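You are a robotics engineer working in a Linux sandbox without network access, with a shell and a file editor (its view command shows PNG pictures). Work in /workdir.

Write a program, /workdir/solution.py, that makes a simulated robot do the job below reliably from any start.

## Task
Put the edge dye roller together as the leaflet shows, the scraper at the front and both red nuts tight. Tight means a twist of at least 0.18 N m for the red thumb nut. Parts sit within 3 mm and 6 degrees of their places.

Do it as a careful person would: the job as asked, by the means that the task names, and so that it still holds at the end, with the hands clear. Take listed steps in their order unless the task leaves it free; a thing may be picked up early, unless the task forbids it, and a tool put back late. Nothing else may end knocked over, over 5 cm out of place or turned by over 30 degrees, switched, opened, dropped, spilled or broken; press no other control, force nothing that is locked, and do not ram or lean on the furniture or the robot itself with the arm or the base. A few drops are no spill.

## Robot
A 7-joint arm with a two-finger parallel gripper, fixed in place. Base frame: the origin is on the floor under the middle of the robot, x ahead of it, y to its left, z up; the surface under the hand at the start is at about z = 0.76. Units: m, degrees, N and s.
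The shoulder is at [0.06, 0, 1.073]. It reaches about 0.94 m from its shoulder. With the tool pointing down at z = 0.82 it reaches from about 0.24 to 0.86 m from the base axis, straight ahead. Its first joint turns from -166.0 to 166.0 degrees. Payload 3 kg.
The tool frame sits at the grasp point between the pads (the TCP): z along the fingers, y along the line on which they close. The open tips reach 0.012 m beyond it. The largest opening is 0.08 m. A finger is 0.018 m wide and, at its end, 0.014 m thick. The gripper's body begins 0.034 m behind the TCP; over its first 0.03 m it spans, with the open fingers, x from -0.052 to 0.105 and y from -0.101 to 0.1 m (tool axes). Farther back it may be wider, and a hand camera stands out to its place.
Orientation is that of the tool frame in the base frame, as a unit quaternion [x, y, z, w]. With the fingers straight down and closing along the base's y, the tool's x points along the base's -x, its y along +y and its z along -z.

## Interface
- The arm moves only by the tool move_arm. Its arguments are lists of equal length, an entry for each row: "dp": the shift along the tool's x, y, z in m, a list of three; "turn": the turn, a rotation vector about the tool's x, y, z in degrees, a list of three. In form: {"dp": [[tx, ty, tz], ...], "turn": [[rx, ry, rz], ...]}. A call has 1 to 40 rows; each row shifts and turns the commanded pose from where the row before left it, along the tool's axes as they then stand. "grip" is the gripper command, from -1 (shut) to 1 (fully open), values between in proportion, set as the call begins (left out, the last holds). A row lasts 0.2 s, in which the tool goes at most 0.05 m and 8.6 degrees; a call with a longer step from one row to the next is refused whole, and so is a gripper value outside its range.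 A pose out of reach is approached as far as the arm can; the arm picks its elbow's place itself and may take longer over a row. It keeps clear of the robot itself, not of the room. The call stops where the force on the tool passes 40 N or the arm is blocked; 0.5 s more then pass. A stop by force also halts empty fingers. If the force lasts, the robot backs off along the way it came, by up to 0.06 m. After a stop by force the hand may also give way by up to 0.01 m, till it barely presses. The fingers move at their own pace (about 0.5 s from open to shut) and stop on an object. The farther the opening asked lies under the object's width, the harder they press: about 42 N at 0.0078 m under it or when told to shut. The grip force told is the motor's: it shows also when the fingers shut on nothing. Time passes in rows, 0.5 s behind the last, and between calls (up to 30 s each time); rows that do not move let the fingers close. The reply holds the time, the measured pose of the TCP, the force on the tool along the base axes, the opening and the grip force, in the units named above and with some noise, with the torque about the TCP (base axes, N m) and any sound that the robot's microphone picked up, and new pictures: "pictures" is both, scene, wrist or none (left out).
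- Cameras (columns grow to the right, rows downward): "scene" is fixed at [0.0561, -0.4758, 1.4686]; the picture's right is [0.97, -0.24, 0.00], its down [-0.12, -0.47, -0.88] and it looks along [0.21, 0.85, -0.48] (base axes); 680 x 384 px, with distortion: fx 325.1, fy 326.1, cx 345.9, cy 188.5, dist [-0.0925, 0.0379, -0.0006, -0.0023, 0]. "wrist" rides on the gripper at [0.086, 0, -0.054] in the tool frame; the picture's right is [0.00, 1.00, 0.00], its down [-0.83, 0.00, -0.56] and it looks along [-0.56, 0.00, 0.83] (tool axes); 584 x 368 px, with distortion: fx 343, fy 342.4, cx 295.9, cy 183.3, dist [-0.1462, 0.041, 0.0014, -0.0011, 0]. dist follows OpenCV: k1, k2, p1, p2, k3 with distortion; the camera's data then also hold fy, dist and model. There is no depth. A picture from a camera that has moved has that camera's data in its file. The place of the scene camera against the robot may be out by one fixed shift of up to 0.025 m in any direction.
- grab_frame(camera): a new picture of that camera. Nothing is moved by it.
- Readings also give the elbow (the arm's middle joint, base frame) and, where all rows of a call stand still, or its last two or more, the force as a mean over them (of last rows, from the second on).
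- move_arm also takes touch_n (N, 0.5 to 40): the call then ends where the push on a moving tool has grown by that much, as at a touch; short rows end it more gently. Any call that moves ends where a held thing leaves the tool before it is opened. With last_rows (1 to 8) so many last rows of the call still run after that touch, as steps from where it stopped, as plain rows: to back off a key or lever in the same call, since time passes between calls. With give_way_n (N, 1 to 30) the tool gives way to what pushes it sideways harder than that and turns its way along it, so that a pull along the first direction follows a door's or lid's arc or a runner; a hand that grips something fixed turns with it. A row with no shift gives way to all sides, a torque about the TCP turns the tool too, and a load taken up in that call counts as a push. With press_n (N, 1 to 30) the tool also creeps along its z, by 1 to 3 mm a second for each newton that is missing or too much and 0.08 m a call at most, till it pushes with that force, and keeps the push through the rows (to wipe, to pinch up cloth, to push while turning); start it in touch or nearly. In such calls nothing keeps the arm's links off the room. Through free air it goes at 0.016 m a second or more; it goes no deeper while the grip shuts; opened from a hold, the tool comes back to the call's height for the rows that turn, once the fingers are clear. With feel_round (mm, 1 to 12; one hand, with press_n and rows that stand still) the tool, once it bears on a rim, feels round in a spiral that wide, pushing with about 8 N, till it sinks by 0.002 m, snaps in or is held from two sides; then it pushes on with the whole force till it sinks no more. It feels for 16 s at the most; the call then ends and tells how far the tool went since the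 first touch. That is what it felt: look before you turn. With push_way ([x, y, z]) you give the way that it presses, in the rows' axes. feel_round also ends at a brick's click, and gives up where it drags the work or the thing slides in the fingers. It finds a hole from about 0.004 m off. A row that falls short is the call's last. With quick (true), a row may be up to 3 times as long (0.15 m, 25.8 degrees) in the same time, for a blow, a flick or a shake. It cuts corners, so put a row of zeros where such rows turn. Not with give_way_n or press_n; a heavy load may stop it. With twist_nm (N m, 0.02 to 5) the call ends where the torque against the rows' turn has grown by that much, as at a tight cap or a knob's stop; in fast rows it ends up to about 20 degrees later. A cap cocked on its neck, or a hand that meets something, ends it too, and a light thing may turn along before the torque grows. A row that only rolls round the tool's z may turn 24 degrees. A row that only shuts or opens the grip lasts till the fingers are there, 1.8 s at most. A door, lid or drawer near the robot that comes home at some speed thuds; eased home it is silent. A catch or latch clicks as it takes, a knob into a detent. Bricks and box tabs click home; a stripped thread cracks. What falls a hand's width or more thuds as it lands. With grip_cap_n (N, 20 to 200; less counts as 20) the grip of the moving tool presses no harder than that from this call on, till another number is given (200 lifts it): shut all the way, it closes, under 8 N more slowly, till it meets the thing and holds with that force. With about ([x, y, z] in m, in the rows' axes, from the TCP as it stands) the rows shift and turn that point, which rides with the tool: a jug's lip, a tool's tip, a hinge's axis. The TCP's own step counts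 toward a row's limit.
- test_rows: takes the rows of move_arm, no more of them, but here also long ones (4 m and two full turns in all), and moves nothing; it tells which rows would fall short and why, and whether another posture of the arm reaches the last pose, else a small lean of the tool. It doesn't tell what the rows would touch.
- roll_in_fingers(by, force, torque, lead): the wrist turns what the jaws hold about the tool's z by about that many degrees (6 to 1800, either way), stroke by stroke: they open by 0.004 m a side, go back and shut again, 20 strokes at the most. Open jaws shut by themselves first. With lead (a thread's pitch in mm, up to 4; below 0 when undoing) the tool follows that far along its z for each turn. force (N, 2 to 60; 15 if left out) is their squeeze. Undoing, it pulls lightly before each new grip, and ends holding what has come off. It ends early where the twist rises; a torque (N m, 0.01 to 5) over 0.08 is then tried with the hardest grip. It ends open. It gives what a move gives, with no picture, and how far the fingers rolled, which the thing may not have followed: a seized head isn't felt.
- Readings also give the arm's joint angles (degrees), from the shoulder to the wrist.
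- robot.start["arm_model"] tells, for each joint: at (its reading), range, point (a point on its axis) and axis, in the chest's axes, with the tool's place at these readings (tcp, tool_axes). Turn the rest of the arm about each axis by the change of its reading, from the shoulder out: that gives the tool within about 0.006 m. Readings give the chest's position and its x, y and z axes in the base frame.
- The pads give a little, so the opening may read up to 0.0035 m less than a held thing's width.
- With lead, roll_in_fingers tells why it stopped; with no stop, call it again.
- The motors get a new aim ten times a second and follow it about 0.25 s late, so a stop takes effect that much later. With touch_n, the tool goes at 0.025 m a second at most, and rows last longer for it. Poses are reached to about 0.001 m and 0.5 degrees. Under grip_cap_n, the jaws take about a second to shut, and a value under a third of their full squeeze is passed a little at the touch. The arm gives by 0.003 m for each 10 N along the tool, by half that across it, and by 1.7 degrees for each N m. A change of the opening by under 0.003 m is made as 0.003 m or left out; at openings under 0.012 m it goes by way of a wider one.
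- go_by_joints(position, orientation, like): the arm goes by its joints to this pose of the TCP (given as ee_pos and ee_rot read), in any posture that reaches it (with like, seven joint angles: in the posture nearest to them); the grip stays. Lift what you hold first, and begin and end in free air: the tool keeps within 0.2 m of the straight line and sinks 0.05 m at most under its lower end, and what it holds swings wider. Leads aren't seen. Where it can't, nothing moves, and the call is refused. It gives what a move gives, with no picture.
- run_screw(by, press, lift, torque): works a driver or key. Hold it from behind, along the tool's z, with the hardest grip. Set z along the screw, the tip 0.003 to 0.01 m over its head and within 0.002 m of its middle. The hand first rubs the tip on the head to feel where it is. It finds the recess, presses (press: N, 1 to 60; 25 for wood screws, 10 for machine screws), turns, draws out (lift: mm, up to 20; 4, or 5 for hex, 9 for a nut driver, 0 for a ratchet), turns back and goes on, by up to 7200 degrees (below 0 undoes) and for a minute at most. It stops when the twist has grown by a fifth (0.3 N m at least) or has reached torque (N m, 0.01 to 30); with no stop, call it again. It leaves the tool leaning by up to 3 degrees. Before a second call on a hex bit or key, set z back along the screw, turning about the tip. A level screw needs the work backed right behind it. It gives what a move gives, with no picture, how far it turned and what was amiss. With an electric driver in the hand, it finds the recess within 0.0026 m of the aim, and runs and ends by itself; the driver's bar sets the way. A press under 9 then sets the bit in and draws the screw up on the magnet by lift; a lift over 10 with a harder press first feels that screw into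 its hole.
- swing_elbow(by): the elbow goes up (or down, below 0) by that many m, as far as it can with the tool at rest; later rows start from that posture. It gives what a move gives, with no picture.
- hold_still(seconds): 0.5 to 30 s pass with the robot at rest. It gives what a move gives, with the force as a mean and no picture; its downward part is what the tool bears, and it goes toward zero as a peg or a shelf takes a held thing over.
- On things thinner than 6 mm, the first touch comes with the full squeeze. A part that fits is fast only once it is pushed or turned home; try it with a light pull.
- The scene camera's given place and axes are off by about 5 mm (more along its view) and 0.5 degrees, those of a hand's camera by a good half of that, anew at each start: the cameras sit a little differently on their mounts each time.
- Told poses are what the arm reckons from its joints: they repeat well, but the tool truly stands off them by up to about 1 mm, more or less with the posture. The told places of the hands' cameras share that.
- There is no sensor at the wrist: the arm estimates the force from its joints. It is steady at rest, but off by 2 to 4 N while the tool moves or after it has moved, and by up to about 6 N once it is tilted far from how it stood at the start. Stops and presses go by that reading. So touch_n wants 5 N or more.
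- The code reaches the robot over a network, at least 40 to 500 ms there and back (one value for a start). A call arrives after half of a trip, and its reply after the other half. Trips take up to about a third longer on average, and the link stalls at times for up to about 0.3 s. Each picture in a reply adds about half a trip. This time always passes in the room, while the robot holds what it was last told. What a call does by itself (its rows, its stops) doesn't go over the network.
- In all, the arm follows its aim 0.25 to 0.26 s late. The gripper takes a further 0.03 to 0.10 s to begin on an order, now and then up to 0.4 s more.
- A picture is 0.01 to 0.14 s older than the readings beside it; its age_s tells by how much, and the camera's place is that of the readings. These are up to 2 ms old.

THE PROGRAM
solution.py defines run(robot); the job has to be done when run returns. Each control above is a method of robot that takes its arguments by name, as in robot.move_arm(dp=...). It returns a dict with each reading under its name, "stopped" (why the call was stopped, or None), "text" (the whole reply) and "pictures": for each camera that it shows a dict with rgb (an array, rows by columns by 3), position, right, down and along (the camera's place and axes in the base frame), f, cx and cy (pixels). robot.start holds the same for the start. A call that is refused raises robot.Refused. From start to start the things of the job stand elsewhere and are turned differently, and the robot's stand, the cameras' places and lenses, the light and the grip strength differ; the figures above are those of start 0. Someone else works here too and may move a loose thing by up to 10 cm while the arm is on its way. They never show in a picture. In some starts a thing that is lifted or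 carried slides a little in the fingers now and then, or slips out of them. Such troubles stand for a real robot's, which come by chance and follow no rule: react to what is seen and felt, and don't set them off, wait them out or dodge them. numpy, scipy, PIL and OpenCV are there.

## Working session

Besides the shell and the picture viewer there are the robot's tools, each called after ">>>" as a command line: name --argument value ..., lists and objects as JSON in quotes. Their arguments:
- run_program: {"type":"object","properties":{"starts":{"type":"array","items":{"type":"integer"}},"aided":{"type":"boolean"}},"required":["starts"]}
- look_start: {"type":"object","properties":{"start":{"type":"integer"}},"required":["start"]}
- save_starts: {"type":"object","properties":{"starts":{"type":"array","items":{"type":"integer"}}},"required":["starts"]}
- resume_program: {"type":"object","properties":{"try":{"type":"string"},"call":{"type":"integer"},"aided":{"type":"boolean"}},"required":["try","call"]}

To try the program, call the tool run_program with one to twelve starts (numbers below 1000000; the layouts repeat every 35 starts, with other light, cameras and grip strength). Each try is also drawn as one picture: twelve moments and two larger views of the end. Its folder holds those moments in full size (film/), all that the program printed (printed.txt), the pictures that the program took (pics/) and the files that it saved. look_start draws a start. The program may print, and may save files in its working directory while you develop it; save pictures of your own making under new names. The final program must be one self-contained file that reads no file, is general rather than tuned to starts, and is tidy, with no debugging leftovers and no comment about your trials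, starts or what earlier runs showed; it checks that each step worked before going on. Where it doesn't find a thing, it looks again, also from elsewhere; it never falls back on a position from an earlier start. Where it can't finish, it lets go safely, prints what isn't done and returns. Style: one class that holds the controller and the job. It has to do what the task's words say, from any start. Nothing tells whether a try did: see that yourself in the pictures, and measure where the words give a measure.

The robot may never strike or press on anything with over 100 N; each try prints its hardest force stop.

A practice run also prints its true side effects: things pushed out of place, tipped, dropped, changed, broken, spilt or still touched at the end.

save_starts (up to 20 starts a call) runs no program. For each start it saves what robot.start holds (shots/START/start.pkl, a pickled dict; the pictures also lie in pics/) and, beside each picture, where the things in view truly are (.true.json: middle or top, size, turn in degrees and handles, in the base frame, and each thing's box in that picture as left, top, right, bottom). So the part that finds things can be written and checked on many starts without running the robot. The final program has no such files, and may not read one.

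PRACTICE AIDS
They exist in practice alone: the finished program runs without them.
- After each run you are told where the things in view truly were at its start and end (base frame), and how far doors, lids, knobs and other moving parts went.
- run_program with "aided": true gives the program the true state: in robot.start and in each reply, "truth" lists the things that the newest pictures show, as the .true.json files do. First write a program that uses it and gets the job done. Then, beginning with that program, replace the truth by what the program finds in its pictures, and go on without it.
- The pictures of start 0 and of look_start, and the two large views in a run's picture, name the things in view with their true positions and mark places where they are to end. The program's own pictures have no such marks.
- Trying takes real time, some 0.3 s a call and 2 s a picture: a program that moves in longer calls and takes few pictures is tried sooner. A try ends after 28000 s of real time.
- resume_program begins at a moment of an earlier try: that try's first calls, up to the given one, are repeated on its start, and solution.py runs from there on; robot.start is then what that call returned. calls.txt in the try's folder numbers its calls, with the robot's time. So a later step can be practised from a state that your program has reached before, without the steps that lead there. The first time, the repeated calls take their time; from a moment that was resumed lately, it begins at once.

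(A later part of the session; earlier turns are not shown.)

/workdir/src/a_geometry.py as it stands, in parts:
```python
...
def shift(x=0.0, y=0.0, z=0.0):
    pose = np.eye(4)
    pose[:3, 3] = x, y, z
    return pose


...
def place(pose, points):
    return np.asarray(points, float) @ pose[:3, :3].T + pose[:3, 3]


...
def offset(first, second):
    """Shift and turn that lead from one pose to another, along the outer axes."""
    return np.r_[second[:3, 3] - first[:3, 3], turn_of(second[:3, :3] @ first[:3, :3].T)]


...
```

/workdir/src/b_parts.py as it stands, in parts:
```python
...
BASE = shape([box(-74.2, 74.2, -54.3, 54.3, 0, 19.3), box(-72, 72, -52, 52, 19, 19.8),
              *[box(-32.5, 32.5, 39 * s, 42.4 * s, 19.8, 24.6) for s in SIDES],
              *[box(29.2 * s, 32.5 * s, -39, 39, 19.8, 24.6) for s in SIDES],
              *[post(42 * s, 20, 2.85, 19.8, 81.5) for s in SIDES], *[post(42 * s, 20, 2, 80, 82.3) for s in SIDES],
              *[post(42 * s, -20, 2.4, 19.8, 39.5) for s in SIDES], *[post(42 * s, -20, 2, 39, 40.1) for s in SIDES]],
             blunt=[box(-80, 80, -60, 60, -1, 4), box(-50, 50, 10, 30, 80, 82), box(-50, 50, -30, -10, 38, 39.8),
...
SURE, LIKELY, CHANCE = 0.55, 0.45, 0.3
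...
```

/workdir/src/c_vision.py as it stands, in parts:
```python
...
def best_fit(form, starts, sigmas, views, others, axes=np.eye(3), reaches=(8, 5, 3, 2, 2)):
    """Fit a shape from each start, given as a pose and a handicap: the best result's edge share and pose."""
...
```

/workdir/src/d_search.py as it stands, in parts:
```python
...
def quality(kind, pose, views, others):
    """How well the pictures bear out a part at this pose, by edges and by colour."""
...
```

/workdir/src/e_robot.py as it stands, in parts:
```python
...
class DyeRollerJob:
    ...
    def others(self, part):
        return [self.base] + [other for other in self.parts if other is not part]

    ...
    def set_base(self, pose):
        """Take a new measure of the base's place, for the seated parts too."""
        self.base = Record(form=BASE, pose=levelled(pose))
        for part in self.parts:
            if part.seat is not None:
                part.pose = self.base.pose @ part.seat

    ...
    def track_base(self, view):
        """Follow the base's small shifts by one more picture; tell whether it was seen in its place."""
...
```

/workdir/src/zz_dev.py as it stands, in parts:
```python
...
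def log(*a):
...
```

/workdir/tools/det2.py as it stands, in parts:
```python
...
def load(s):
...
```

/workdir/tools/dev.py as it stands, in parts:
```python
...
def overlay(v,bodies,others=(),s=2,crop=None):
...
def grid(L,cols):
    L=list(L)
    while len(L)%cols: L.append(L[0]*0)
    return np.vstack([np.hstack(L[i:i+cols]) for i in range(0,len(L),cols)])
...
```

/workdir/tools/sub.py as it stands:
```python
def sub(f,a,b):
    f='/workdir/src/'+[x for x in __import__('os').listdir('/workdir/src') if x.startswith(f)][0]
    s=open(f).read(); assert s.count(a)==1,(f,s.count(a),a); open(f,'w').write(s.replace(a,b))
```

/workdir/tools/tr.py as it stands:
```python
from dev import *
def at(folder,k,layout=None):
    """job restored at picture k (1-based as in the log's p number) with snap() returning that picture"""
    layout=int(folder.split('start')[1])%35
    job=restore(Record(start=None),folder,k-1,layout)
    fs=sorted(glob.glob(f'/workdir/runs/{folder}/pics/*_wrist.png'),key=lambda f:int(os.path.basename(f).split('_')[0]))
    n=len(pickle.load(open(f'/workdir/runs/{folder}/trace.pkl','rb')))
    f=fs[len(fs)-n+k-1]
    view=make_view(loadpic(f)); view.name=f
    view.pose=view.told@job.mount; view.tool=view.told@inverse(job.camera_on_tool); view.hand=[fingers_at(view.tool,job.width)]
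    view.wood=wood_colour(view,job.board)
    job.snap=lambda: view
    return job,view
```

>>> run_program --starts '[3,8,5,26,30,17,14,22]' --aided true

```text
start 3: the program ran to its end; ended at 1418 s after 650 calls; force stops 0; side effects: none; picture: runs/024_start3/film.png
truly, at the start (base frame, m): dye tank middle [0.528, 0.212, 0.784], turned -169.0 degrees; orange scraper middle [0.358, 0.415, 0.788], turned -45.0 degrees; bearing block middle [0.49, 0.422, 0.791], turned -93.0 degrees; bearing block middle [0.369, 0.543, 0.767], turned 129.0 degrees; brass roller middle [0.666, 0.115, 0.794], turned -45.0 degrees; fence plate middle [0.74, 0.189, 0.777], turned -45.0 degrees; red thumb nut middle [0.737, 0.044, 0.781], turned -45.0 degrees; red thumb nut middle [0.811, 0.111, 0.781], turned -45.0 degrees; dye roller base middle [0.606, 0.295, 0.81], turned -45.0 degrees; dye roller board middle [0.585, 0.274, 0.778], turned -45.0 degrees
truly, at the end (base frame, m): dye tank middle [0.607, 0.299, 0.804], turned -46.0 degrees; orange scraper middle [0.59, 0.282, 0.812], turned -46.0 degrees; bearing block middle [0.578, 0.329, 0.811], turned -46.0 degrees; bearing block middle [0.636, 0.269, 0.811], turned 134.0 degrees; brass roller middle [0.607, 0.3, 0.825], turned 134.0 degrees; fence plate middle [0.607, 0.299, 0.841], turned -46.0 degrees; red thumb nut middle [0.592, 0.342, 0.849], turned -71.0 degrees; red thumb nut middle [0.651, 0.282, 0.849], turned -97.0 degrees; dye roller base middle [0.607, 0.298, 0.81], turned -46.0 degrees; dye roller board middle [0.585, 0.276, 0.778], turned -45.0 degrees; cobbler's hammer middle [0.918, 0.337, 0.774], turned -84.0 degrees
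[c152 p58] PARK bearing block 56.81 56 [-12.93   1.36  21.9   72.01  64.84  64.84] [-241.02 -101.19   19.41 -110.39   29.6   110.39]
[c215 p76] MISHAP the roller slipped out of the fingers
[c269 p95] MISHAP the fence plate is not where it was
The dye roller is assembled.

start 8: the program ran to its end; ended at 1186 s after 542 calls; force stops 0; side effects: none; picture: runs/024_start8/film.png
truly, at the start (base frame, m): dye tank middle [0.443, 0.506, 0.784], turned -65.0 degrees; orange scraper middle [0.358, 0.557, 0.788], turned -45.0 degrees; bearing block middle [0.467, 0.403, 0.791], turned -77.0 degrees; bearing block middle [0.539, 0.552, 0.791], turned 36.0 degrees; brass roller middle [0.666, 0.256, 0.794], turned -45.0 degrees; fence plate middle [0.718, 0.355, 0.777], turned 42.0 degrees; red thumb nut middle [0.737, 0.186, 0.781], turned -45.0 degrees; red thumb nut middle [0.81, 0.232, 0.781], turned -28.0 degrees
truly, at the end (base frame, m): dye tank middle [0.609, 0.442, 0.804], turned -45.0 degrees; orange scraper middle [0.592, 0.424, 0.812], turned -45.0 degrees; bearing block middle [0.579, 0.472, 0.811], turned -45.0 degrees; bearing block middle [0.639, 0.412, 0.811], turned 135.0 degrees; brass roller middle [0.61, 0.442, 0.825], turned -45.0 degrees; fence plate middle [0.609, 0.443, 0.841], turned -45.0 degrees; red thumb nut middle [0.593, 0.486, 0.849], turned -60.0 degrees; red thumb nut middle [0.652, 0.426, 0.849], turned -48.0 degrees; dye roller base middle [0.608, 0.442, 0.81], turned -45.0 degrees; dye roller board middle [0.586, 0.419, 0.778], turned -45.0 degrees; cobbler's hammer middle [0.918, 0.478, 0.774], turned -84.0 degrees
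[c107 p36] MISHAP the bearing block does not sit
The dye roller is assembled.

start 5: the program ran to its end; ended at 1528 s after 801 calls; force stops 0; side effects: none; picture: runs/024_start5/film.png
truly, at the start (base frame, m): dye tank middle [0.857, 0.03, 0.784], turned -90.0 degrees; orange scraper middle [0.747, 0.14, 0.788], turned -90.0 degrees; bearing block middle [0.705, -0.028, 0.791], turned -177.0 degrees; bearing block middle [0.804, 0.097, 0.791], turned -66.0 degrees; brass roller middle [0.752, -0.29, 0.794], turned -90.0 degrees; fence plate middle [0.867, -0.303, 0.777], turned -170.0 degrees; red thumb nut middle [0.752, -0.39, 0.781], turned -90.0 degrees; red thumb nut middle [0.852, -0.395, 0.781], turned -90.0 degrees
truly, at the end (base frame, m): dye tank middle [0.843, -0.12, 0.804], turned -93.0 degrees; orange scraper middle [0.819, -0.119, 0.812], turned -93.0 degrees; bearing block middle [0.841, -0.161, 0.811], turned 87.0 degrees; bearing block middle [0.846, -0.078, 0.811], turned -93.0 degrees; brass roller middle [0.844, -0.12, 0.825], turned -93.0 degrees; fence plate middle [0.843, -0.119, 0.841], turned -93.0 degrees; red thumb nut middle [0.865, -0.078, 0.849], turned 178.0 degrees; red thumb nut middle [0.861, -0.162, 0.849], turned -120.0 degrees; dye roller base middle [0.843, -0.119, 0.81], turned -93.0 degrees; dye roller board middle [0.809, -0.12, 0.778], turned -90.0 degrees; cobbler's hammer middle [1.087, -0.311, 0.774], turned -129.0 degrees
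[c175 p56] PARK fence plate 46.32 29 [  17.9   -21.     22.12 -110.4  -110.4   -29.58] [-180.08    2.41    0.84    0.      0.    -60.07]
[c228 p72] MISHAP the thumb nut is not where it was
The dye roller is assembled.

start 26: the program ran to its end; ended at 1263 s after 580 calls; force stops 0; side effects: none; picture: runs/024_start26/film.png
truly, at the start (base frame, m): dye tank middle [0.472, 0.467, 0.784], turned -142.0 degrees; orange scraper middle [0.394, 0.521, 0.788], turned -45.0 degrees; bearing block middle [0.535, 0.538, 0.791], turned 137.0 degrees; bearing block middle [0.407, 0.573, 0.791], turned -96.0 degrees; brass roller middle [0.701, 0.221, 0.794], turned -45.0 degrees; fence plate middle [0.559, 0.315, 0.777], turned -46.0 degrees; red thumb nut middle [0.772, 0.15, 0.781], turned -45.0 degrees; red thumb nut middle [0.843, 0.197, 0.781], turned -104.0 degrees; dye roller board middle [0.62, 0.38, 0.778], turned -45.0 degrees; dye roller base middle [0.641, 0.401, 0.81], turned -45.0 degrees
truly, at the end (base frame, m): dye tank middle [0.64, 0.397, 0.804], turned -45.0 degrees; orange scraper middle [0.623, 0.379, 0.812], turned -45.0 degrees; bearing block middle [0.61, 0.427, 0.811], turned 135.0 degrees; bearing block middle [0.67, 0.367, 0.811], turned -45.0 degrees; brass roller middle [0.639, 0.397, 0.825], turned -45.0 degrees; fence plate middle [0.639, 0.397, 0.841], turned -45.0 degrees; red thumb nut middle [0.624, 0.441, 0.849], turned -53.0 degrees; red thumb nut middle [0.684, 0.382, 0.849], turned -113.0 degrees; dye roller base middle [0.64, 0.397, 0.81], turned -45.0 degrees; dye roller board middle [0.62, 0.377, 0.778], turned -45.0 degrees; cobbler's hammer middle [0.953, 0.443, 0.774], turned -84.0 degrees
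[c30 p12] MISHAP the dye tank slipped out of the fingers
[c196 p65] PARK fence plate 37.15 23 [  17.9    -1.05   19.95 -124.19  124.19    6.51] [170.39   1.59   0.16   0.     0.   -15.45]
[c207 p66] MISHAP the fence plate slipped out of the fingers
[c228 p75] MISHAP the fence plate is not where it was
The dye roller is assembled.

start 30: the program ran to its end; ended at 1320 s after 650 calls; force stops 0; side effects: none; picture: runs/024_start30/film.png
truly, at the start (base frame, m): dye tank middle [0.596, 0.556, 0.784], turned -25.0 degrees; orange scraper middle [0.465, 0.521, 0.788], turned -45.0 degrees; bearing block middle [0.547, 0.385, 0.791], turned 85.0 degrees; bearing block middle [0.515, 0.459, 0.791], turned -111.0 degrees; brass roller middle [0.772, 0.221, 0.794], turned -45.0 degrees; fence plate middle [0.837, 0.307, 0.777], turned -57.0 degrees; red thumb nut middle [0.843, 0.15, 0.781], turned -45.0 degrees; red thumb nut middle [0.917, 0.217, 0.781], turned -45.0 degrees; dye roller board middle [0.691, 0.38, 0.778], turned -45.0 degrees
truly, at the end (base frame, m): dye tank middle [0.717, 0.405, 0.804], turned -45.0 degrees; orange scraper middle [0.7, 0.387, 0.812], turned -45.0 degrees; bearing block middle [0.747, 0.375, 0.811], turned -45.0 degrees; bearing block middle [0.687, 0.435, 0.811], turned 135.0 degrees; brass roller middle [0.717, 0.405, 0.825], turned -45.0 degrees; fence plate middle [0.717, 0.405, 0.841], turned -45.0 degrees; red thumb nut middle [0.701, 0.448, 0.849], turned -62.0 degrees; red thumb nut middle [0.761, 0.388, 0.849], turned 108.0 degrees; dye roller base middle [0.717, 0.404, 0.81], turned -45.0 degrees; dye roller board middle [0.694, 0.382, 0.778], turned -45.0 degrees; cobbler's hammer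 middle [1.024, 0.443, 0.774], turned -84.0 degrees
[c90 p29] MISHAP the bearing block slipped out of the fingers
[c138 p47] PARK bearing block 60.74 78 [-13.69   0.    32.91   0.   102.     0.  ] [-282.39  -89.94   19.27    0.11   90.     -0.11]
[c141 p48] MISHAP the bearing block is not where it was
[c159 p56] PARK bearing block 56.15 56 [-6.96 -0.73 21.9  66.34 73.68 73.68] [-248.63  -71.16   19.02   90.76   52.36  -90.76]
[c188 p63] PARK bearing block 37.36 78 [ -5.88   0.    38.09   0.   144.     0.  ] [-149.6   -92.49    0.12    0.      0.    135.01]
[c222 p71] MISHAP the bearing block slipped out of the fingers
The dye roller is assembled.

start 17: the program ran to its end; ended at 1128 s after 529 calls; force stops 0; side effects: none; picture: runs/024_start17/film.png
truly, at the start (base frame, m): dye tank middle [0.471, 0.622, 0.784], turned -144.0 degrees; orange scraper middle [0.323, 0.592, 0.788], turned -45.0 degrees; bearing block middle [0.368, 0.663, 0.791], turned 9.0 degrees; bearing block middle [0.453, 0.417, 0.791], turned -59.0 degrees; brass roller middle [0.631, 0.291, 0.794], turned -45.0 degrees; fence plate middle [0.506, 0.339, 0.776], turned -43.0 degrees; red thumb nut middle [0.682, 0.216, 0.781], turned -147.0 degrees; red thumb nut middle [0.77, 0.281, 0.781], turned 73.0 degrees; dye roller board middle [0.549, 0.45, 0.778], turned -45.0 degrees; dye roller base middle [0.571, 0.472, 0.81], turned -45.0 degrees
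truly, at the end (base frame, m): dye tank middle [0.571, 0.469, 0.804], turned -45.0 degrees; orange scraper middle [0.554, 0.452, 0.812], turned -45.0 degrees; bearing block middle [0.541, 0.499, 0.811], turned -45.0 degrees; bearing block middle [0.6, 0.439, 0.811], turned -45.0 degrees; brass roller middle [0.571, 0.469, 0.825], turned -45.0 degrees; fence plate middle [0.57, 0.469, 0.841], turned -45.0 degrees; red thumb nut middle [0.555, 0.513, 0.849], turned -151.0 degrees; red thumb nut middle [0.614, 0.454, 0.849], turned 61.0 degrees; dye roller base middle [0.57, 0.469, 0.81], turned -45.0 degrees; dye roller board middle [0.55, 0.449, 0.778], turned -45.0 degrees; cobbler's hammer middle [0.882, 0.513, 0.774], turned -84.0 degrees
[c170 p58] MISHAP the fence plate is not where it was
The dye roller is assembled.

start 14: the program ran to its end; ended at 1226 s after 579 calls; force stops 0; side effects: none; picture: runs/024_start14/film.png
truly, at the start (base frame, m): dye tank middle [0.585, 0.292, 0.784], turned 55.0 degrees; orange scraper middle [0.429, 0.486, 0.788], turned -45.0 degrees; bearing block middle [0.466, 0.407, 0.791], turned 43.0 degrees; bearing block middle [0.614, 0.483, 0.791], turned -17.0 degrees; brass roller middle [0.737, 0.186, 0.794], turned -45.0 degrees; fence plate middle [0.836, 0.259, 0.777], turned -55.0 degrees; red thumb nut middle [0.809, 0.132, 0.781], turned -17.0 degrees; red thumb nut middle [0.882, 0.182, 0.781], turned -45.0 degrees; dye roller board middle [0.655, 0.345, 0.778], turned -45.0 degrees; dye roller base middle [0.677, 0.366, 0.81], turned -45.0 degrees
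truly, at the end (base frame, m): dye tank middle [0.674, 0.362, 0.804], turned -47.0 degrees; orange scraper middle [0.656, 0.345, 0.812], turned -47.0 degrees; bearing block middle [0.645, 0.393, 0.811], turned -47.0 degrees; bearing block middle [0.702, 0.332, 0.811], turned -46.0 degrees; brass roller middle [0.674, 0.362, 0.825], turned -47.0 degrees; fence plate middle [0.673, 0.361, 0.841], turned -47.0 degrees; red thumb nut middle [0.659, 0.407, 0.849], turned -30.0 degrees; red thumb nut middle [0.716, 0.345, 0.849], turned -60.0 degrees; dye roller base middle [0.673, 0.362, 0.81], turned -47.0 degrees; dye roller board middle [0.653, 0.343, 0.778], turned -45.0 degrees; cobbler's hammer middle [0.988, 0.408, 0.774], turned -84.0 degrees
[c176 p57] MISHAP the fence plate is not where it was
The dye roller is assembled.

start 22: the program ran to its end; ended at 1369 s after 651 calls; force stops 0; side effects: none; picture: runs/024_start22/film.png
truly, at the start (base frame, m): dye tank middle [0.558, 0.474, 0.784], turned -139.0 degrees; orange scraper middle [0.394, 0.451, 0.788], turned -45.0 degrees; bearing block middle [0.49, 0.312, 0.791], turned 61.0 degrees; bearing block middle [0.425, 0.481, 0.791], turned -127.0 degrees; brass roller middle [0.677, 0.149, 0.791], turned 162.0 degrees; fence plate middle [0.776, 0.224, 0.777], turned -45.0 degrees; red thumb nut middle [0.772, 0.08, 0.781], turned -45.0 degrees; red thumb nut middle [0.846, 0.147, 0.781], turned -45.0 degrees; dye roller board middle [0.62, 0.309, 0.778], turned -45.0 degrees; dye roller base middle [0.641, 0.33, 0.81], turned -45.0 degrees
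truly, at the end (base frame, m): dye tank middle [0.641, 0.329, 0.804], turned -44.0 degrees; orange scraper middle [0.623, 0.312, 0.812], turned -44.0 degrees; bearing block middle [0.671, 0.299, 0.811], turned 136.0 degrees; bearing block middle [0.611, 0.358, 0.811], turned 136.0 degrees; brass roller middle [0.64, 0.329, 0.825], turned 136.0 degrees; fence plate middle [0.64, 0.328, 0.841], turned -44.0 degrees; red thumb nut middle [0.624, 0.373, 0.849], turned -48.0 degrees; red thumb nut middle [0.684, 0.314, 0.849], turned -61.0 degrees; dye roller base middle [0.64, 0.329, 0.81], turned -44.0 degrees; dye roller board middle [0.62, 0.307, 0.778], turned -45.0 degrees; cobbler's hammer middle [0.953, 0.372, 0.774], turned -84.0 degrees
[c35 p14] MISHAP the dye tank slipped out of the fingers
[c119 p40] MISHAP the bearing block slipped out of the fingers
[c174 p60] PARK bearing block 40.71 62 [-1.9  -0.62 21.9  59.81 82.32 82.32] [-260.01 -111.94   19.63  -69.25   69.3    69.25]
[c177 p61] MISHAP the bearing block is not where it was
[c195 p69] PARK bearing block 54.53 62 [-11.88   5.29  21.9  -56.21  86.56 -86.56] [-249.38 -108.44   18.65  -90.63   52.47   90.63]
The dye roller is assembled.
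```

```bash
cd /workdir/runs; for s in 3 17 14 26 22 30 8 5; do echo "== $s"; grep -B3 -A5 "not where it was\|does not sit" 024_start$s/log.txt | cut -c1-200; done
```

```text
== 3
[c266 p94] inspect fence plate 0.66 [-0.11 -0.26 -0.11  0.12  0.25  0.04]
[c266 p94] plan fence plate 13.5 72 [ 14.   0.  15.   0. 180.   0.] [ 0.  0. 64.  0.  0.  0.]
[c269 p95] refit fence plate 0.0 [ 0.8  -0.07  0.03 -0.    0.07  0.89]
[c269 p95] MISHAP the fence plate is not where it was
[c273 p96]   base 0.56 [ 0.12  0.15 -0.3  -0.03  0.01 -0.24]
[c277 p98] inspect fence plate 0.0 [   0.05   -1.51    9.81 -128.27  118.91  -11.16]
[c283 p101]    [('thumb', [276, 15, 0, 0, -1, 6], 0.68), ('thumb', [270, -85, 0, 0, -1, -6], 0.67), ('fence', [192, -40, 0, 0, 0, 3], 0.71)]
[c283 p101]    [('thumb', [276, 15, 0, 0, -1, 6], 0.68), ('thumb', [270, -85, 0, 0, -1, -6], 0.67), ('fence', [192, -40, 0, 0, 0, 3], 0.71)]
[c287 p103] inspect fence plate 0.7 [-0.01  0.16 -0.3   0.04  0.06  0.08]
== 17
[c167 p57] inspect fence plate 0.72 [-0.02  0.14 -0.52  0.07 -0.36 -0.27]
[c167 p57] plan fence plate 17.11 78 [  16.08    0.     17.78 -179.01   -0.     18.82] [ 0.  0. 64.  0.  0.  0.]
[c170 p58] refit fence plate 0.2 [-0.79  0.29 -0.37  0.47  0.08  0.23]
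[c170 p58] MISHAP the fence plate is not where it was
[c174 p59]   base 0.59 [-0.45 -0.29  0.98 -0.02  0.08 -0.01]
[c178 p61] inspect fence plate 0.72 [-0.09 -0.    0.19  0.02 -0.01  0.  ]
[c182 p63] inspect fence plate 0.72 [-0.04  0.01 -0.05  0.05  0.05  0.04]
[c182 p63] plan fence plate 17.07 78 [  16.08    0.     17.78   -0.   -168.     -0.  ] [ 0.  0. 64.  0.  0.  0.]
[c185 p64] refit fence plate 0.69 [-0.02 -0.14 -0.5   0.16 -0.27 -0.01]
== 14
[c173 p56] inspect fence plate 0.76 [-0.3  -0.1   0.12  0.14  0.13  0.05]
[c173 p56] plan fence plate 29.17 78 [ 11.     0.    20.12 173.87   0.    46.59] [ 0.  0. 64.  0.  0.  0.]
[c176 p57] refit fence plate 0.0 [1.49 0.06 0.09 0.08 0.03 0.57]
[c176 p57] MISHAP the fence plate is not where it was
[c180 p58]   base 0.62 [-0.64 -0.72  0.55  0.03  0.04 -0.05]
[c184 p60] inspect fence plate 0.0 [  -0.59    2.7    14.57  100.3  -141.92   25.49]
[c190 p63]    [('thumb', [275, 15, 0, 0, 0, 0], 0.71), ('thumb', [259, -72, -1, 0, 0, 1], 0.7), ('fence', [148, -16, 0, 0, 0, -9], 0.73)]
[c190 p63]    [('thumb', [275, 15, 0, 0, 0, 0], 0.71), ('thumb', [259, -72, -1, 0, 0, 1], 0.7), ('fence', [148, -16, 0, 0, 0, -9], 0.73)]
[c194 p65] inspect fence plate 0.74 [-0.36  0.08  0.34 -0.09 -0.08 -0.09]
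== 26
[c225 p74] inspect fence plate 0.72 [ 0.26 -0.15  0.38  0.67 -0.88 -0.05]
[c225 p74] plan fence plate 25.68 67 [  15.46    0.     21.92 -179.75   -0.      9.42] [ 0.  0. 64.  0.  0.  0.]
[c228 p75] refit fence plate 0.17 [-0.64  0.29  0.18  0.15 -0.16 -0.11]
[c228 p75] MISHAP the fence plate is not where it was
[c232 p76]   base 0.61 [ 0.06 -0.15  0.24 -0.05  0.03 -0.03]
[c236 p78] inspect fence plate 0.71 [-0.04  0.14  0.09  0.06 -0.02 -0.02]
[c240 p80] inspect fence plate 0.72 [ 0.13 -0.12  0.03 -0.06  0.01  0.02]
[c240 p80] plan fence plate 25.68 67 [  15.46    0.     21.92   -0.   -174.     -0.  ] [ 0.  0. 64.  0.  0.  0.]
[c243 p81] refit fence plate 0.55 [ 0.42 -0.41 -0.27 -0.22  0.18 -0.1 ]
== 22
[c174 p60] inspect bearing block 0.71 [-0.05 -0.28 -0.09 -0.11  0.11  0.04]
[c174 p60] PARK bearing block 40.71 62 [-1.9  -0.62 21.9  59.81 82.32 82.32] [-260.01 -111.94   19.63  -69.25   69.3    69.25]
[c177 p61] refit bearing block 0.0 [-0.51 -0.64 -0.05 -0.    0.01 -0.24]
[c177 p61] MISHAP the bearing block is not where it was
[c181 p62]   base 0.61 [-0.02 -0.22  0.97  0.04  0.03  0.09]
[c185 p64] inspect bearing block 0.0 [ 0.75 -2.5  -1.91 -0.64  4.05  1.01]
[c191 p67]    [('fence', [170, 20, 0, 0, 0, 0], 0.72), ('thumb', [270, -85, -1, 0, 0, -4], 0.72), ('thumb', [275, 15, 0, 0, 0, 0], 0.72), ('rolle', [154, -103, 21, 0, -1, 27], 0.55), ('beari', [-118, 
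[c191 p67]    [('fence', [170, 20, 0, 0, 0, 0], 0.72), ('thumb', [270, -85, -1, 0, 0, -4], 0.72), ('thumb', [275, 15, 0, 0, 0, 0], 0.72), ('rolle', [154, -103, 21, 0, -1, 27], 0.55), ('beari', [-118, 
[c195 p69] inspect bearing block 0.73 [ 0.07 -0.15  0.64 -1.13  0.37 -0.12]
== 30
[c138 p47] inspect bearing block 0.74 [-0.34  0.08 -0.17 -0.17  0.21  0.  ]
[c138 p47] PARK bearing block 60.74 78 [-13.69   0.    32.91   0.   102.     0.  ] [-282.39  -89.94   19.27    0.11   90.     -0.11]
[c141 p48] refit bearing block 0.0 [ 0.  0.  0. -0.  0. -0.]
[c141 p48] MISHAP the bearing block is not where it was
[c145 p49]   base 0.61 [-0.76  0.3   0.26  0.01 -0.01 -0.1 ]
[c149 p51] inspect bearing block 0.0 [ 2.79 -4.63  1.62 -0.81 -1.77 -2.65]
[c155 p54]    [('rolle', [170, -85, 24, 0, 0, 180], 0.6), ('fence', [155, 23, -1, 0, 0, -12], 0.72), ('thumb', [275, 15, 0, 0, 0, 0], 0.71), ('thumb', [270, -85, -1, 0, 0, 0], 0.7), ('beari', [-214, 3
[c155 p54]    [('rolle', [170, -85, 24, 0, 0, 180], 0.6), ('fence', [155, 23, -1, 0, 0, -12], 0.72), ('thumb', [275, 15, 0, 0, 0, 0], 0.71), ('thumb', [270, -85, -1, 0, 0, 0], 0.7), ('beari', [-214, 3
[c159 p56] inspect bearing block 0.73 [-0.2  -0.2   0.51 -0.3  -0.04 -0.08]
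== 8
[c104 p35]   lowered [ 2.91 -0.49  0.29 -0.19 -0.22 -0.57] [-0.8  0.8  1.1]
[c107 p36]   base 0.54 [ 0.69  1.87  0.24  0.   -0.    0.21]
[c107 p36] sits bearing block 0.16 0.68 [ 0.19  0.14  0.02 -0.02 -0.13  0.  ] [ 2.37 -2.03 -0.12  0.62  0.59 -0.61]
[c107 p36] MISHAP the bearing block does not sit
[c111 p37]   base 0.54 [ 2.93 -2.78  0.14  0.07  0.07 -0.15]
[c115 p39] inspect bearing block 0.7 [ 0.7  -0.89  0.77 -1.12 -0.74  0.16]
[c119 p41] inspect bearing block 0.69 [-0.01  0.3   0.    0.14 -0.01 -0.06]
[c123 p43] inspect bearing block 0.69 [-0.41 -0.27  0.12 -0.14  0.07  0.01]
[c123 p43] plan bearing block 17.02 32 [  0.     0.    46.   127.28 127.28   0.  ] [ 42.   0.  20.   0.   0. 180.]
== 5
[c225 p71] inspect thumb nut 0.71 [  -0.5    -0.42   -0.26   -0.49   -0.66 -170.08]
[c225 p71] plan thumb nut 8.67 45.6 [ -0.1   -0.02  18.51 178.55  15.62  -9.36] [ -42.   20.   74.   -0.   -0. -160.]
[c228 p72] refit thumb nut 0.0 [ 0.04  4.02 -0.61 -0.06 -0.    0.01]
[c228 p72] MISHAP the thumb nut is not where it was
[c232 p73]   base 0.61 [-0.37 -0.64  1.07  0.04 -0.01  0.09]
[c236 p75] inspect thumb nut 0.0 [0. 0. 0. 0. 0. 0.]
[c242 p78]    [('thumb', [275, 15, 0, 0, 0, -5], 0.7), ('thumb', [218, 1, 0, 0, 0, -6], 0.7)]
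[c242 p78]    [('thumb', [275, 15, 0, 0, 0, -5], 0.7), ('thumb', [218, 1, 0, 0, 0, -6], 0.7)]
[c246 p80] inspect thumb nut 0.71 [ -0.21   0.08  -0.28  -0.38  -0.04 107.11]
```

View /workdir/runs/024_start22/film.png

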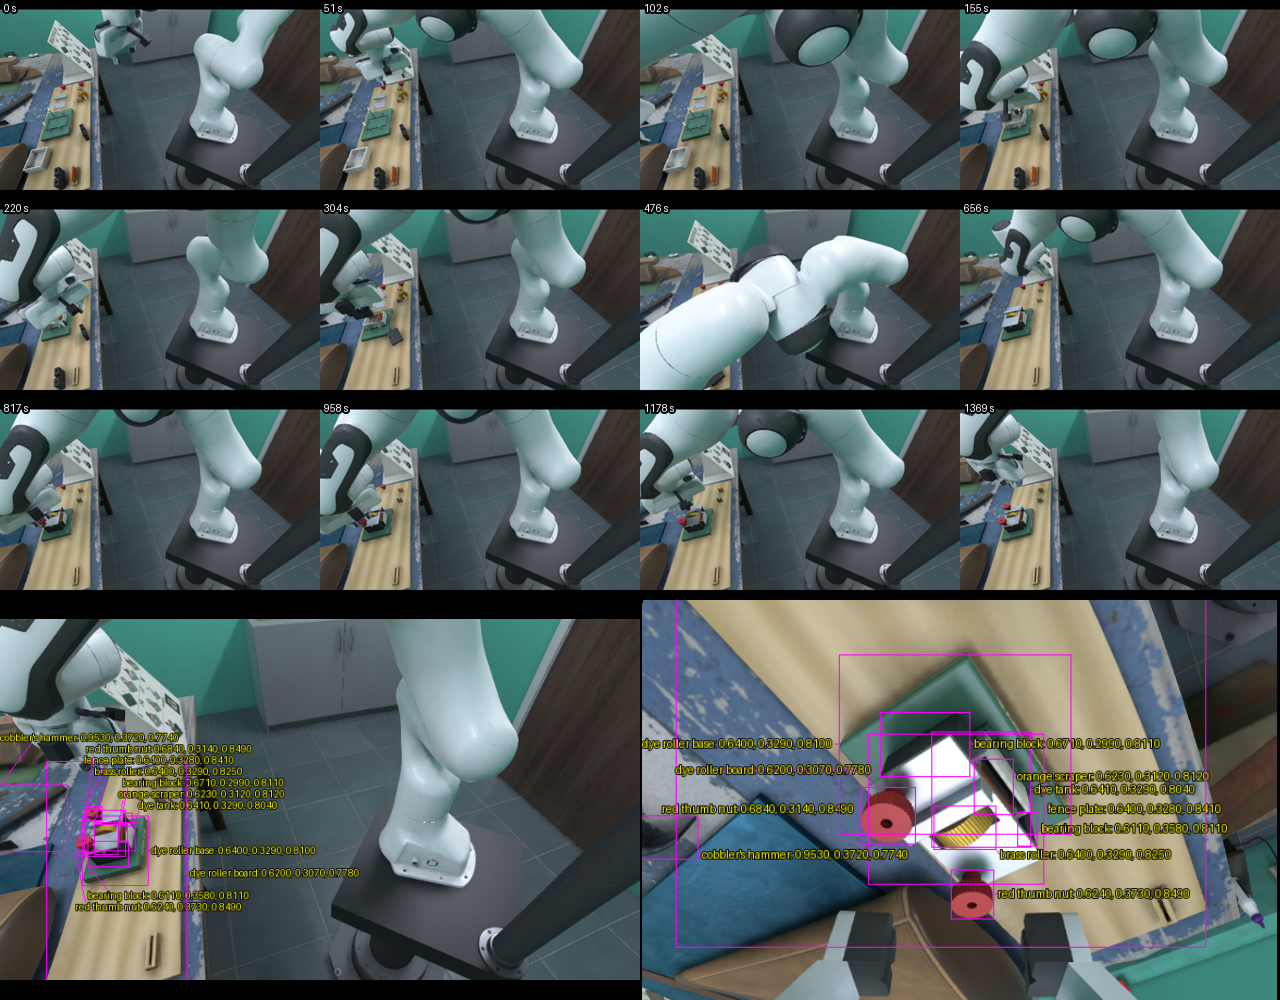

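```bash
cd /workdir/runs && awk -F'[c ]' '$2>=60 && $2<=160' 024_start8/log.txt | cut -c1-170; cat ../tools/t4.py; cd ../tools; export OMP_NUM_THREADS=1; python t4.py 024_start17 58
```

```text
[c61 p21] sight scraper 0.65 [ 1.06 -0.47 -0.9   0.44 -0.5   0.21]
[c61 p21]   base 0.59 [ 0.32  0.36  0.23  0.04 -0.03  0.05]
[c61 p21]   off [ 0.53  0.46 48.89  0.28 -0.77  0.13]
[c66 p22] sight scraper 0.64 [ 0.02 -0.01 -0.02  0.27  0.06  0.38]
[c66 p22]   base 0.57 [ 0.01  0.4  -0.1   0.04 -0.03  0.03]
[c66 p22]   off [-0.21  0.27 41.12 -0.02 -0.15 -0.21]
[c68 p23] sight scraper 0.66 [-0.16 -0.02  0.08  0.25  0.01  0.26]
[c68 p23]   base 0.58 [ 0.13 -0.19  0.13  0.03 -0.03 -0.03]
[c68 p23]   off [-0.1   0.11 35.4  -0.23 -0.35 -0.43]
[c70 p24] sight scraper 0.63 [ 0.04  0.05 -0.1   0.01 -0.06  0.04]
[c70 p24]   base 0.56 [-0.09 -0.02  0.04  0.03 -0.03  0.02]
[c70 p24]   off [ 0.27 -0.8  28.86 -0.54 -0.02  0.01]
[c72 p25] sight scraper 0.52 [ 0.03 -0.01 -0.02 -0.01  0.04 -0.  ]
[c72 p25]   base 0.54 [-0.2  -0.1  -0.08  0.04 -0.04  0.  ]
[c72 p25]   off [-0.62  0.17 11.77  0.15  0.    0.  ]
[c73 p25]    stopped: stopped in row 7: the force on the tool changed by as much as was asked; the commanded pose now lies on the ro [-2.2  0.3  3. ]
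[c73 p25]   lowered [ 0.78 -0.12  3.78  0.15  0.    0.  ] [-2.2  0.3  3. ]
[c76 p26]   base 0.61 [ 0.31 -0.09  0.01  0.06 -0.03 -0.02]
[c76 p26] sits scraper 0.63 0.64 [ 0.42 -0.72 -0.12  0.44  0.02  0.75] [ 0.58 -0.74 -0.3   0.37 -0.    0.95]
[c80 p28] inspect bearing block 0.73 [-0.39  0.12  0.33  0.2   0.28  0.03]
[c80 p28] plan bearing block 8.39 78 [   1.88    0.     33.9    -0.   -174.     -0.  ] [-42.   0.  20.   0.   0. 180.]
[c83 p29] refit bearing block 0.74 [-0.22  0.26 -0.22  0.04 -0.14  0.01]
[c87 p29] gripped 59.8 36.2 [-0.7 -0.8  0.2] [-0.47 -0.2   0.03 -0.14 -0.11 -0.05]
[c90 p30] sight bearing block 0.67 [ 0.3   0.6   0.06 -0.13 -0.33  0.21]
[c90 p30]   base 0.61 [-0.18  0.17  0.16  0.01 -0.03  0.02]
[c90 p30]   off [ 1.02  0.27 83.39  0.08  0.18 -0.24]
[c95 p31] sight bearing block 0.68 [-0.01 -0.03  0.    0.    0.02  0.01]
[c95 p31]   base 0.6 [-0.03 -0.3   0.18  0.01 -0.03  0.05]
[c95 p31]   off [-0.18 -0.08 76.98  0.02 -0.45 -0.31]
[c97 p32] sight bearing block 0.69 [-0.01 -0.03  0.01 -0.02 -0.03 -0.05]
[c97 p32]   base 0.58 [ 0.12  0.01 -0.29 -0.01 -0.03  0.01]
[c97 p32]   off [-0.56 -0.07 70.91  0.01  0.39  0.22]
[c99 p33] sight bearing block 0.68 [ 0.01 -0.03 -0.03  0.06 -0.    0.04]
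[c99 p33]   base 0.59 [-0.22  0.18  0.    0.02 -0.03 -0.03]
[c99 p33]   off [-0.23 -0.13 64.79 -0.28  0.01  0.2 ]
[c101 p34] sight bearing block 0.68 [ 0.02 -0.03  0.   -0.02 -0.01 -0.08]
[c101 p34]   base 0.6 [-0.    0.1  -0.23  0.02 -0.03 -0.04]
[c101 p34]   off [ 0.5   0.17 47.72  0.06 -0.32  0.29]
[c102 p34]    stopped: stopped in row 5: the force on the tool changed by as much as was asked; the commanded pose now lies on the ro [-1.1  1.2  2.4]
[c102 p34]   lowered [ 0.1   0.32 43.91  0.08 -0.34 -0.22] [-1.1  1.2  2.4]
[c103 p34]    stopped: stopped in row 2: it sank and bears again, or is held from two sides; the commanded pose is now the measured o [-0.8  0.6  1.2]
[c104 p35] sight bearing block 0.52 [-0.04  0.    0.02  0.01  0.01  0.1 ]
[c104 p35]   base 0.57 [-3.36  0.88 -0.14  0.04  0.04  0.02]
[c104 p35]   off [ 3.03 -0.62  0.31 -0.19 -0.22 -0.57]
[c104 p35]   lowered [ 2.91 -0.49  0.29 -0.19 -0.22 -0.57] [-0.8  0.8  1.1]
[c107 p36]   base 0.54 [ 0.69  1.87  0.24  0.   -0.    0.21]
[c107 p36] sits bearing block 0.16 0.68 [ 0.19  0.14  0.02 -0.02 -0.13  0.  ] [ 2.37 -2.03 -0.12  0.62  0.59 -0.61]
[c107 p36] MISHAP the bearing block does not sit
[c111 p37]   base 0.54 [ 2.93 -2.78  0.14  0.07  0.07 -0.15]
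[c115 p39] inspect bearing block 0.7 [ 0.7  -0.89  0.77 -1.12 -0.74  0.16]
[c119 p41] inspect bearing block 0.69 [-0.01  0.3   0.    0.14 -0.01 -0.06]
[c123 p43] inspect bearing block 0.69 [-0.41 -0.27  0.12 -0.14  0.07  0.01]
[c123 p43] plan bearing block 17.02 32 [  0.     0.    46.   127.28 127.28   0.  ] [ 42.   0.  20.   0.   0. 180.]
[c126 p44] refit bearing block 0.72 [ 0.21 -0.27 -0.38  0.03 -0.1   0.14]
[c132 p44] gripped 13.6 35.3 [-2.3  0.3 -0.1] [ 0.03  0.38 -0.22 -0.09  0.47 -0.12]
[c135 p45] sight bearing block 0.71 [-0.77 -0.82 -0.48  1.39 -0.12  0.04]
[c135 p45]   base 0.54 [ 0.16 -0.18  0.28  0.   -0.01  0.03]
[c135 p45]   off [ 1.92  1.08 84.57 -0.71 -1.26 -0.12]
[c137 p46] sight bearing block 0.72 [ 0.01  0.01 -0.04  0.01 -0.02 -0.  ]
[c137 p46]   base 0.56 [ 0.09 -0.15  0.12  0.   -0.01 -0.09]
[c137 p46]   off [ 0.    0.13 77.81 -0.13  0.02  0.5 ]
[c139 p47] sight bearing block 0.71 [ 0.05 -0.01 -0.04 -0.02  0.04  0.04]
[c139 p47]   base 0.59 [-0.04 -0.18  0.08  0.01  0.01  0.05]
[c139 p47]   off [-0.02 -0.13 71.24 -0.11  0.03 -0.09]
[c141 p48] sight bearing block 0.72 [-0.04  0.01  0.01  0.01  0.03 -0.03]
[c141 p48]   base 0.53 [-0.13  0.29 -0.12  0.   -0.03 -0.04]
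[c141 p48]   off [-0.05 -0.11 64.82 -0.16  0.04 -0.03]
[c143 p49] sight bearing block 0.7 [-0.    0.   -0.   -0.01 -0.06  0.02]
[c143 p49]   base 0.53 [-0.29 -0.18 -0.28 -0.   -0.03  0.05]
[c143 p49]   off [ 0.52  0.54 47.88  0.21 -0.3  -0.06]
[c144 p49]    stopped: stopped in row 5: the force on the tool changed by as much as was asked; the commanded pose now lies on the ro [-2.   1.1  1.6]
[c144 p49]   lowered [ 0.48  0.28 43.97  0.38 -0.11 -0.02] [-2.   1.1  1.6]
[c145 p49]    stopped: stopped in row 2: it sank and bears again, or is held from two sides; the commanded pose is now the measured o [-1.6  0.6  2.2]
[c146 p50] sight bearing block 0.64 [-0.03  0.06 -0.01 -0.24 -0.04  0.15]
[c146 p50]   base 0.47 [-0.05  0.25 -0.12 -0.   -0.04  0.09]
[c146 p50]   off [ 0.14 -0.26  0.3   0.48 -0.08 -0.28]
[c146 p50]   lowered [ 0.07 -0.64  0.28  0.48 -0.08 -0.28] [-1.7  0.6  2.1]
[c149 p51]   base 0.59 [ 0.38 -0.17  0.43  0.03 -0.09 -0.06]
[c149 p51] sits bearing block 0.65 0.65 [-0.16 -0.35  0.    0.12  0.13 -0.13] [-0.35 -0.53  0.31  0.08  0.19 -0.14]
[c153 p53] inspect roller 0.63 [-0.68 -0.2   0.99  3.36 -2.99  0.07]
[c153 p53] plan roller 14.1 34 [   0.      2.09   19.89  124.19 -124.19    6.51] [ 0.  0. 56.  6.  0.  0.]
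[c156 p54] refit roller 0.57 [ 0.46  0.06 -0.55 -0.02 -0.02 -0.05]
from tr import *
# t4.py folder k... : overlay of the state recorded at the NEXT picture on picture k
L=[]
f=sys.argv[1]
for k in map(int,sys.argv[2:]):
    job,v=at(f,k)
    nxt=restore(Record(start=None),f,min(k,len(pickle.load(open(f'/workdir/runs/{f}/trace.pkl','rb')))-1),int(f.split('start')[1])%35)
    bodies=[p for p in nxt.parts]
    if nxt.held: nxt.held.pose=v.tool@nxt.held.in_hand
    c=place(v.tool,(0,0,30))
    L.append(overlay(v,bodies+[nxt.base],s=2.5,crop=(c,(900,700))))
cv2.imwrite('/workdir/view/a.png',grid(L,2))
```

View /workdir/view/a.png

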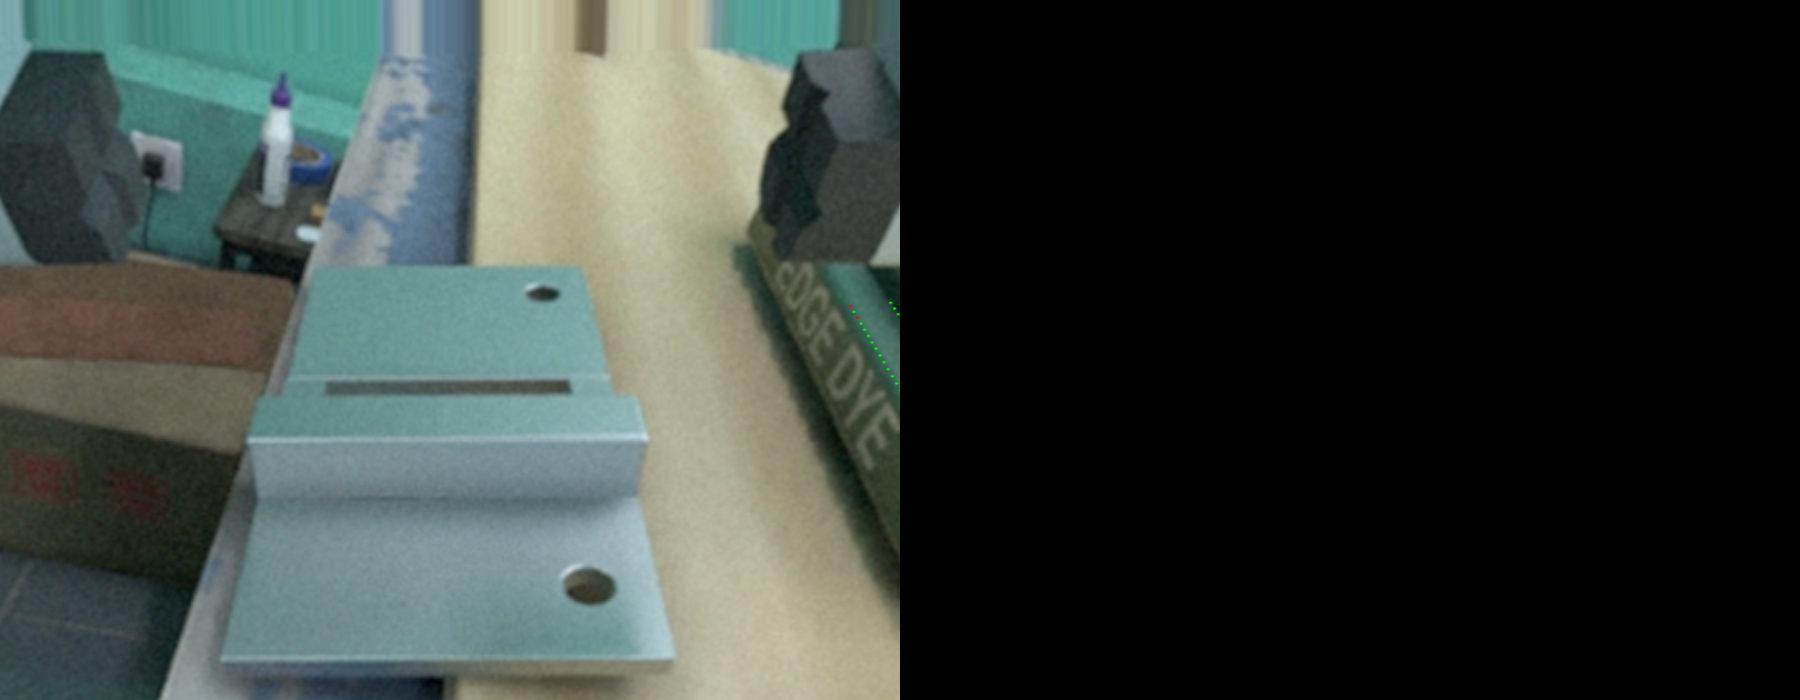

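```bash
cd /workdir/tools && export OMP_NUM_THREADS=1 OPENBLAS_NUM_THREADS=1 && cat > /tmp/e.py <<'EOF'
from sub import sub
sub('g_','''        pose = best_fit(part.form, [(part.pose, 0)], (2, 2, 0.7, 0.7, 0.7, 2), [view], self.others(part))[1]
        log("refit", name, quality(part.kind, pose, [view], self.others(part)), offset(part.pose, pose))
        if quality(part.kind, pose, [view], self.others(part)) < 0.7 * LIKELY:
''','''        share, pose = best_fit(part.form, [(part.pose, 0)], (2, 2, 0.7, 0.7, 0.7, 2), [view], self.others(part))
        log("refit", name, share, quality(part.kind, pose, [view], self.others(part)), offset(part.pose, pose))
        if share < LIKELY and quality(part.kind, pose, [view], self.others(part)) < CHANCE:
''')
sub('a_','''def outline(form, eye):''','''def joined(forms, shifts):
    """One shape out of several, each shifted to its place in the first."""
    rows = [(form.solids + np.r_[by, np.zeros(6)], form.blunt + np.r_[by, np.zeros(6)], form.edges + by, form.ways, form.faces)
            for form, by in zip(forms, shifts)]
    solids, blunt, edges, ways, faces = map(np.concatenate, zip(*rows))
    return Record(solids=solids, blunt=blunt, edges=edges, ways=ways, faces=faces, step=forms[0].step,
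                  middle=forms[0].middle, radius=np.linalg.norm(edges - forms[0].middle, axis=1).max())


def outline(form, eye):''')
sub('e_','''        starts = [(self.base.pose @ shift(x, y), 0.03 * any((x, y))) for x, y in product((0, -2.5, 2.5), repeat=2)]
        share, pose = best_fit(BASE, starts, (1.5, 1.5, 0.7, 0.1, 0.1, 0.5), [view], self.parts, reaches=(4, 3, 2, 2))
''','''        seated, loose = ([part for part in self.parts if (part.seat is None) == free] for free in (False, True))
        whole = joined([BASE] + [part.form for part in seated],
                       [np.zeros(3)] + [place(part.seat, part.form.middle) - part.form.middle for part in seated])
        starts = [(self.base.pose @ shift(x, y), 0.03 * any((x, y))) for x, y in product((0, -2.5, 2.5), repeat=2)]
        sigmas = (1.5, 1.5, 0.7, 0.1, 0.1, 0.5)
        pose = best_fit(whole, starts, sigmas, [view], loose, reaches=(4, 3, 2))[1]
        share, pose = best_fit(BASE, [(pose, 0)], sigmas, [view], self.parts, reaches=(3, 2, 2))
''')
EOF
PYTHONPATH=. python /tmp/e.py && cat > t13.py <<'EOF'
from tr import *
import re,time,dev
dev.log=lambda *a:None
def old(self,view):
    starts = [(self.base.pose @ shift(x, y), 0.03 * any((x, y))) for x, y in product((0, -2.5, 2.5), repeat=2)]
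    share, pose = best_fit(BASE, starts, (1.5, 1.5, 0.7, 0.1, 0.1, 0.5), [view], self.parts, reaches=(4, 3, 2, 2))
    return pose
rng=np.random.default_rng(0)
for f in sys.argv[1:]:
    T=pickle.load(open(f'/workdir/runs/{f}/trace.pkl','rb'))
    ks=[int(m.group(1)) for l in open(f'/workdir/runs/{f}/log.txt') for m in [re.match(r'\[c\d+ p(\d+)\]   base',l)] if m]
    ks=[k for k in ks if k<len(T)][:45]
    E=[];t0=time.time()
    for k in ks:
        job,v=at(f,k)
        ref=T[k]['base']   # result recorded
        if job.held: job.held.pose=v.tool@job.held.in_hand
        a=rng.uniform(0,6.28); p=ref@shift(3*np.cos(a),3*np.sin(a))
        row=[]
        for st in (T[k-1]['base'],p):
            job.set_base(st); o=old(job,v); job.track_base(v)
            row+=[np.linalg.norm(offset(ref,o)[:2]),np.linalg.norm(offset(ref,job.base.pose)[:2])]
        E.append(row)
        if max(row)>1.2: print('  ',f,k,np.round(row,1))
    E=np.array(E); print(f,len(E),np.median(E,0),(E>1.2).sum(0),round(time.time()-t0),flush=True)
EOF
(timeout 570 python t13.py 024_start8 023_start3 024_start14 > /tmp/p1.txt 2>&1 & timeout 570 python t13.py 024_start5 024_start17 024_start30 > /tmp/p2.txt 2>&1; wait); cat /tmp/p1.txt /tmp/p2.txt
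```

```text
   024_start8 35 [0.  3.7 1.3 2. ]
   024_start8 36 [0.  4.5 0.  0. ]
   024_start8 37 [0.  0.3 1.2 0.3]
024_start8 45 [0.   0.04 0.04 0.04] [0 2 2 1] 65
   023_start3 39 [3.3 3.4 3.3 3.4]
   023_start3 40 [3.1 3.1 3.1 3.1]
   023_start3 41 [3.1 3.2 1.2 3.2]
   023_start3 42 [2.8 2.9 2.8 2.9]
   023_start3 43 [3.3 3.3 3.4 0. ]
   023_start3 44 [4.7 4.8 3.4 4.8]
   023_start3 45 [1.7 3.3 1.7 4.9]
   023_start3 49 [4.7 0.  4.9 3. ]
   023_start3 71 [0.  0.  1.2 1.2]
023_start3 27 [0.01 0.06 0.39 0.37] [8 7 9 7] 38
   024_start14 69 [0.  3.3 2.3 2.6]
   024_start14 70 [2.5 2.6 0.3 2.6]
024_start14 45 [0.   0.05 0.03 0.05] [1 2 1 2] 63
   024_start5 40 [0.  1.6 0.6 1.6]
   024_start5 42 [0.  0.  1.6 0.1]
   024_start5 43 [0.  0.  1.9 0. ]
024_start5 45 [0.   0.03 0.03 0.04] [0 1 2 1] 63
   024_start17 37 [0.  0.1 3.3 0.1]
   024_start17 66 [0.  2.9 1.4 2.9]
024_start17 45 [0.   0.05 0.02 0.07] [0 1 2 1] 62
   024_start30 82 [0.  2.5 0.2 3. ]
   024_start30 83 [0.  3.6 0.  0. ]
   024_start30 84 [0.  3.5 0.6 3.5]
   024_start30 85 [0.  1.5 3.  1.5]
024_start30 45 [0.   0.04 0.02 0.06] [0 4 1 3] 64
```

```bash
cd /workdir/tools && export OMP_NUM_THREADS=1 OPENBLAS_NUM_THREADS=1 && cat > t14.py <<'EOF'
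from tr import *
import dev
dev.log=lambda *a:None
L=[]
for f,k in (('024_start14',69),('024_start17',66),('024_start30',83),('024_start8',35)):
    T=pickle.load(open(f'/workdir/runs/{f}/trace.pkl','rb'))
    tb=lambda k:[np.array(t['middle'][:2])*1000 for t in T[k]['truth'] if t['name'].endswith('base')]
    job,v=at(f,k)
    if job.held: job.held.pose=v.tool@job.held.in_hand
    job.track_base(v)
    print(f,k,'truth',tb(k-1),'rec',T[k]['base'][:2,3],'new',job.base.pose[:2,3], 'first',tb(5),T[5]['base'][:2,3])
    L.append(overlay(v,job.parts+[job.base],s=1.4))
cv2.imwrite('/workdir/view/a.png',grid(L,2))
EOF
python t14.py
```

```text
Traceback (most recent call last):
  File "/workdir/tools/t14.py", line 11, in <module>
    print(f,k,'truth',tb(k-1),'rec',T[k]['base'][:2,3],'new',job.base.pose[:2,3], 'first',tb(5),T[5]['base'][:2,3])
                      ~~^^^^^
  File "/workdir/tools/t14.py", line 7, in <lambda>
    tb=lambda k:[np.array(t['middle'][:2])*1000 for t in T[k]['truth'] if t['name'].endswith('base')]
                          ~^^^^^^^^^^
KeyError: 'middle'
```

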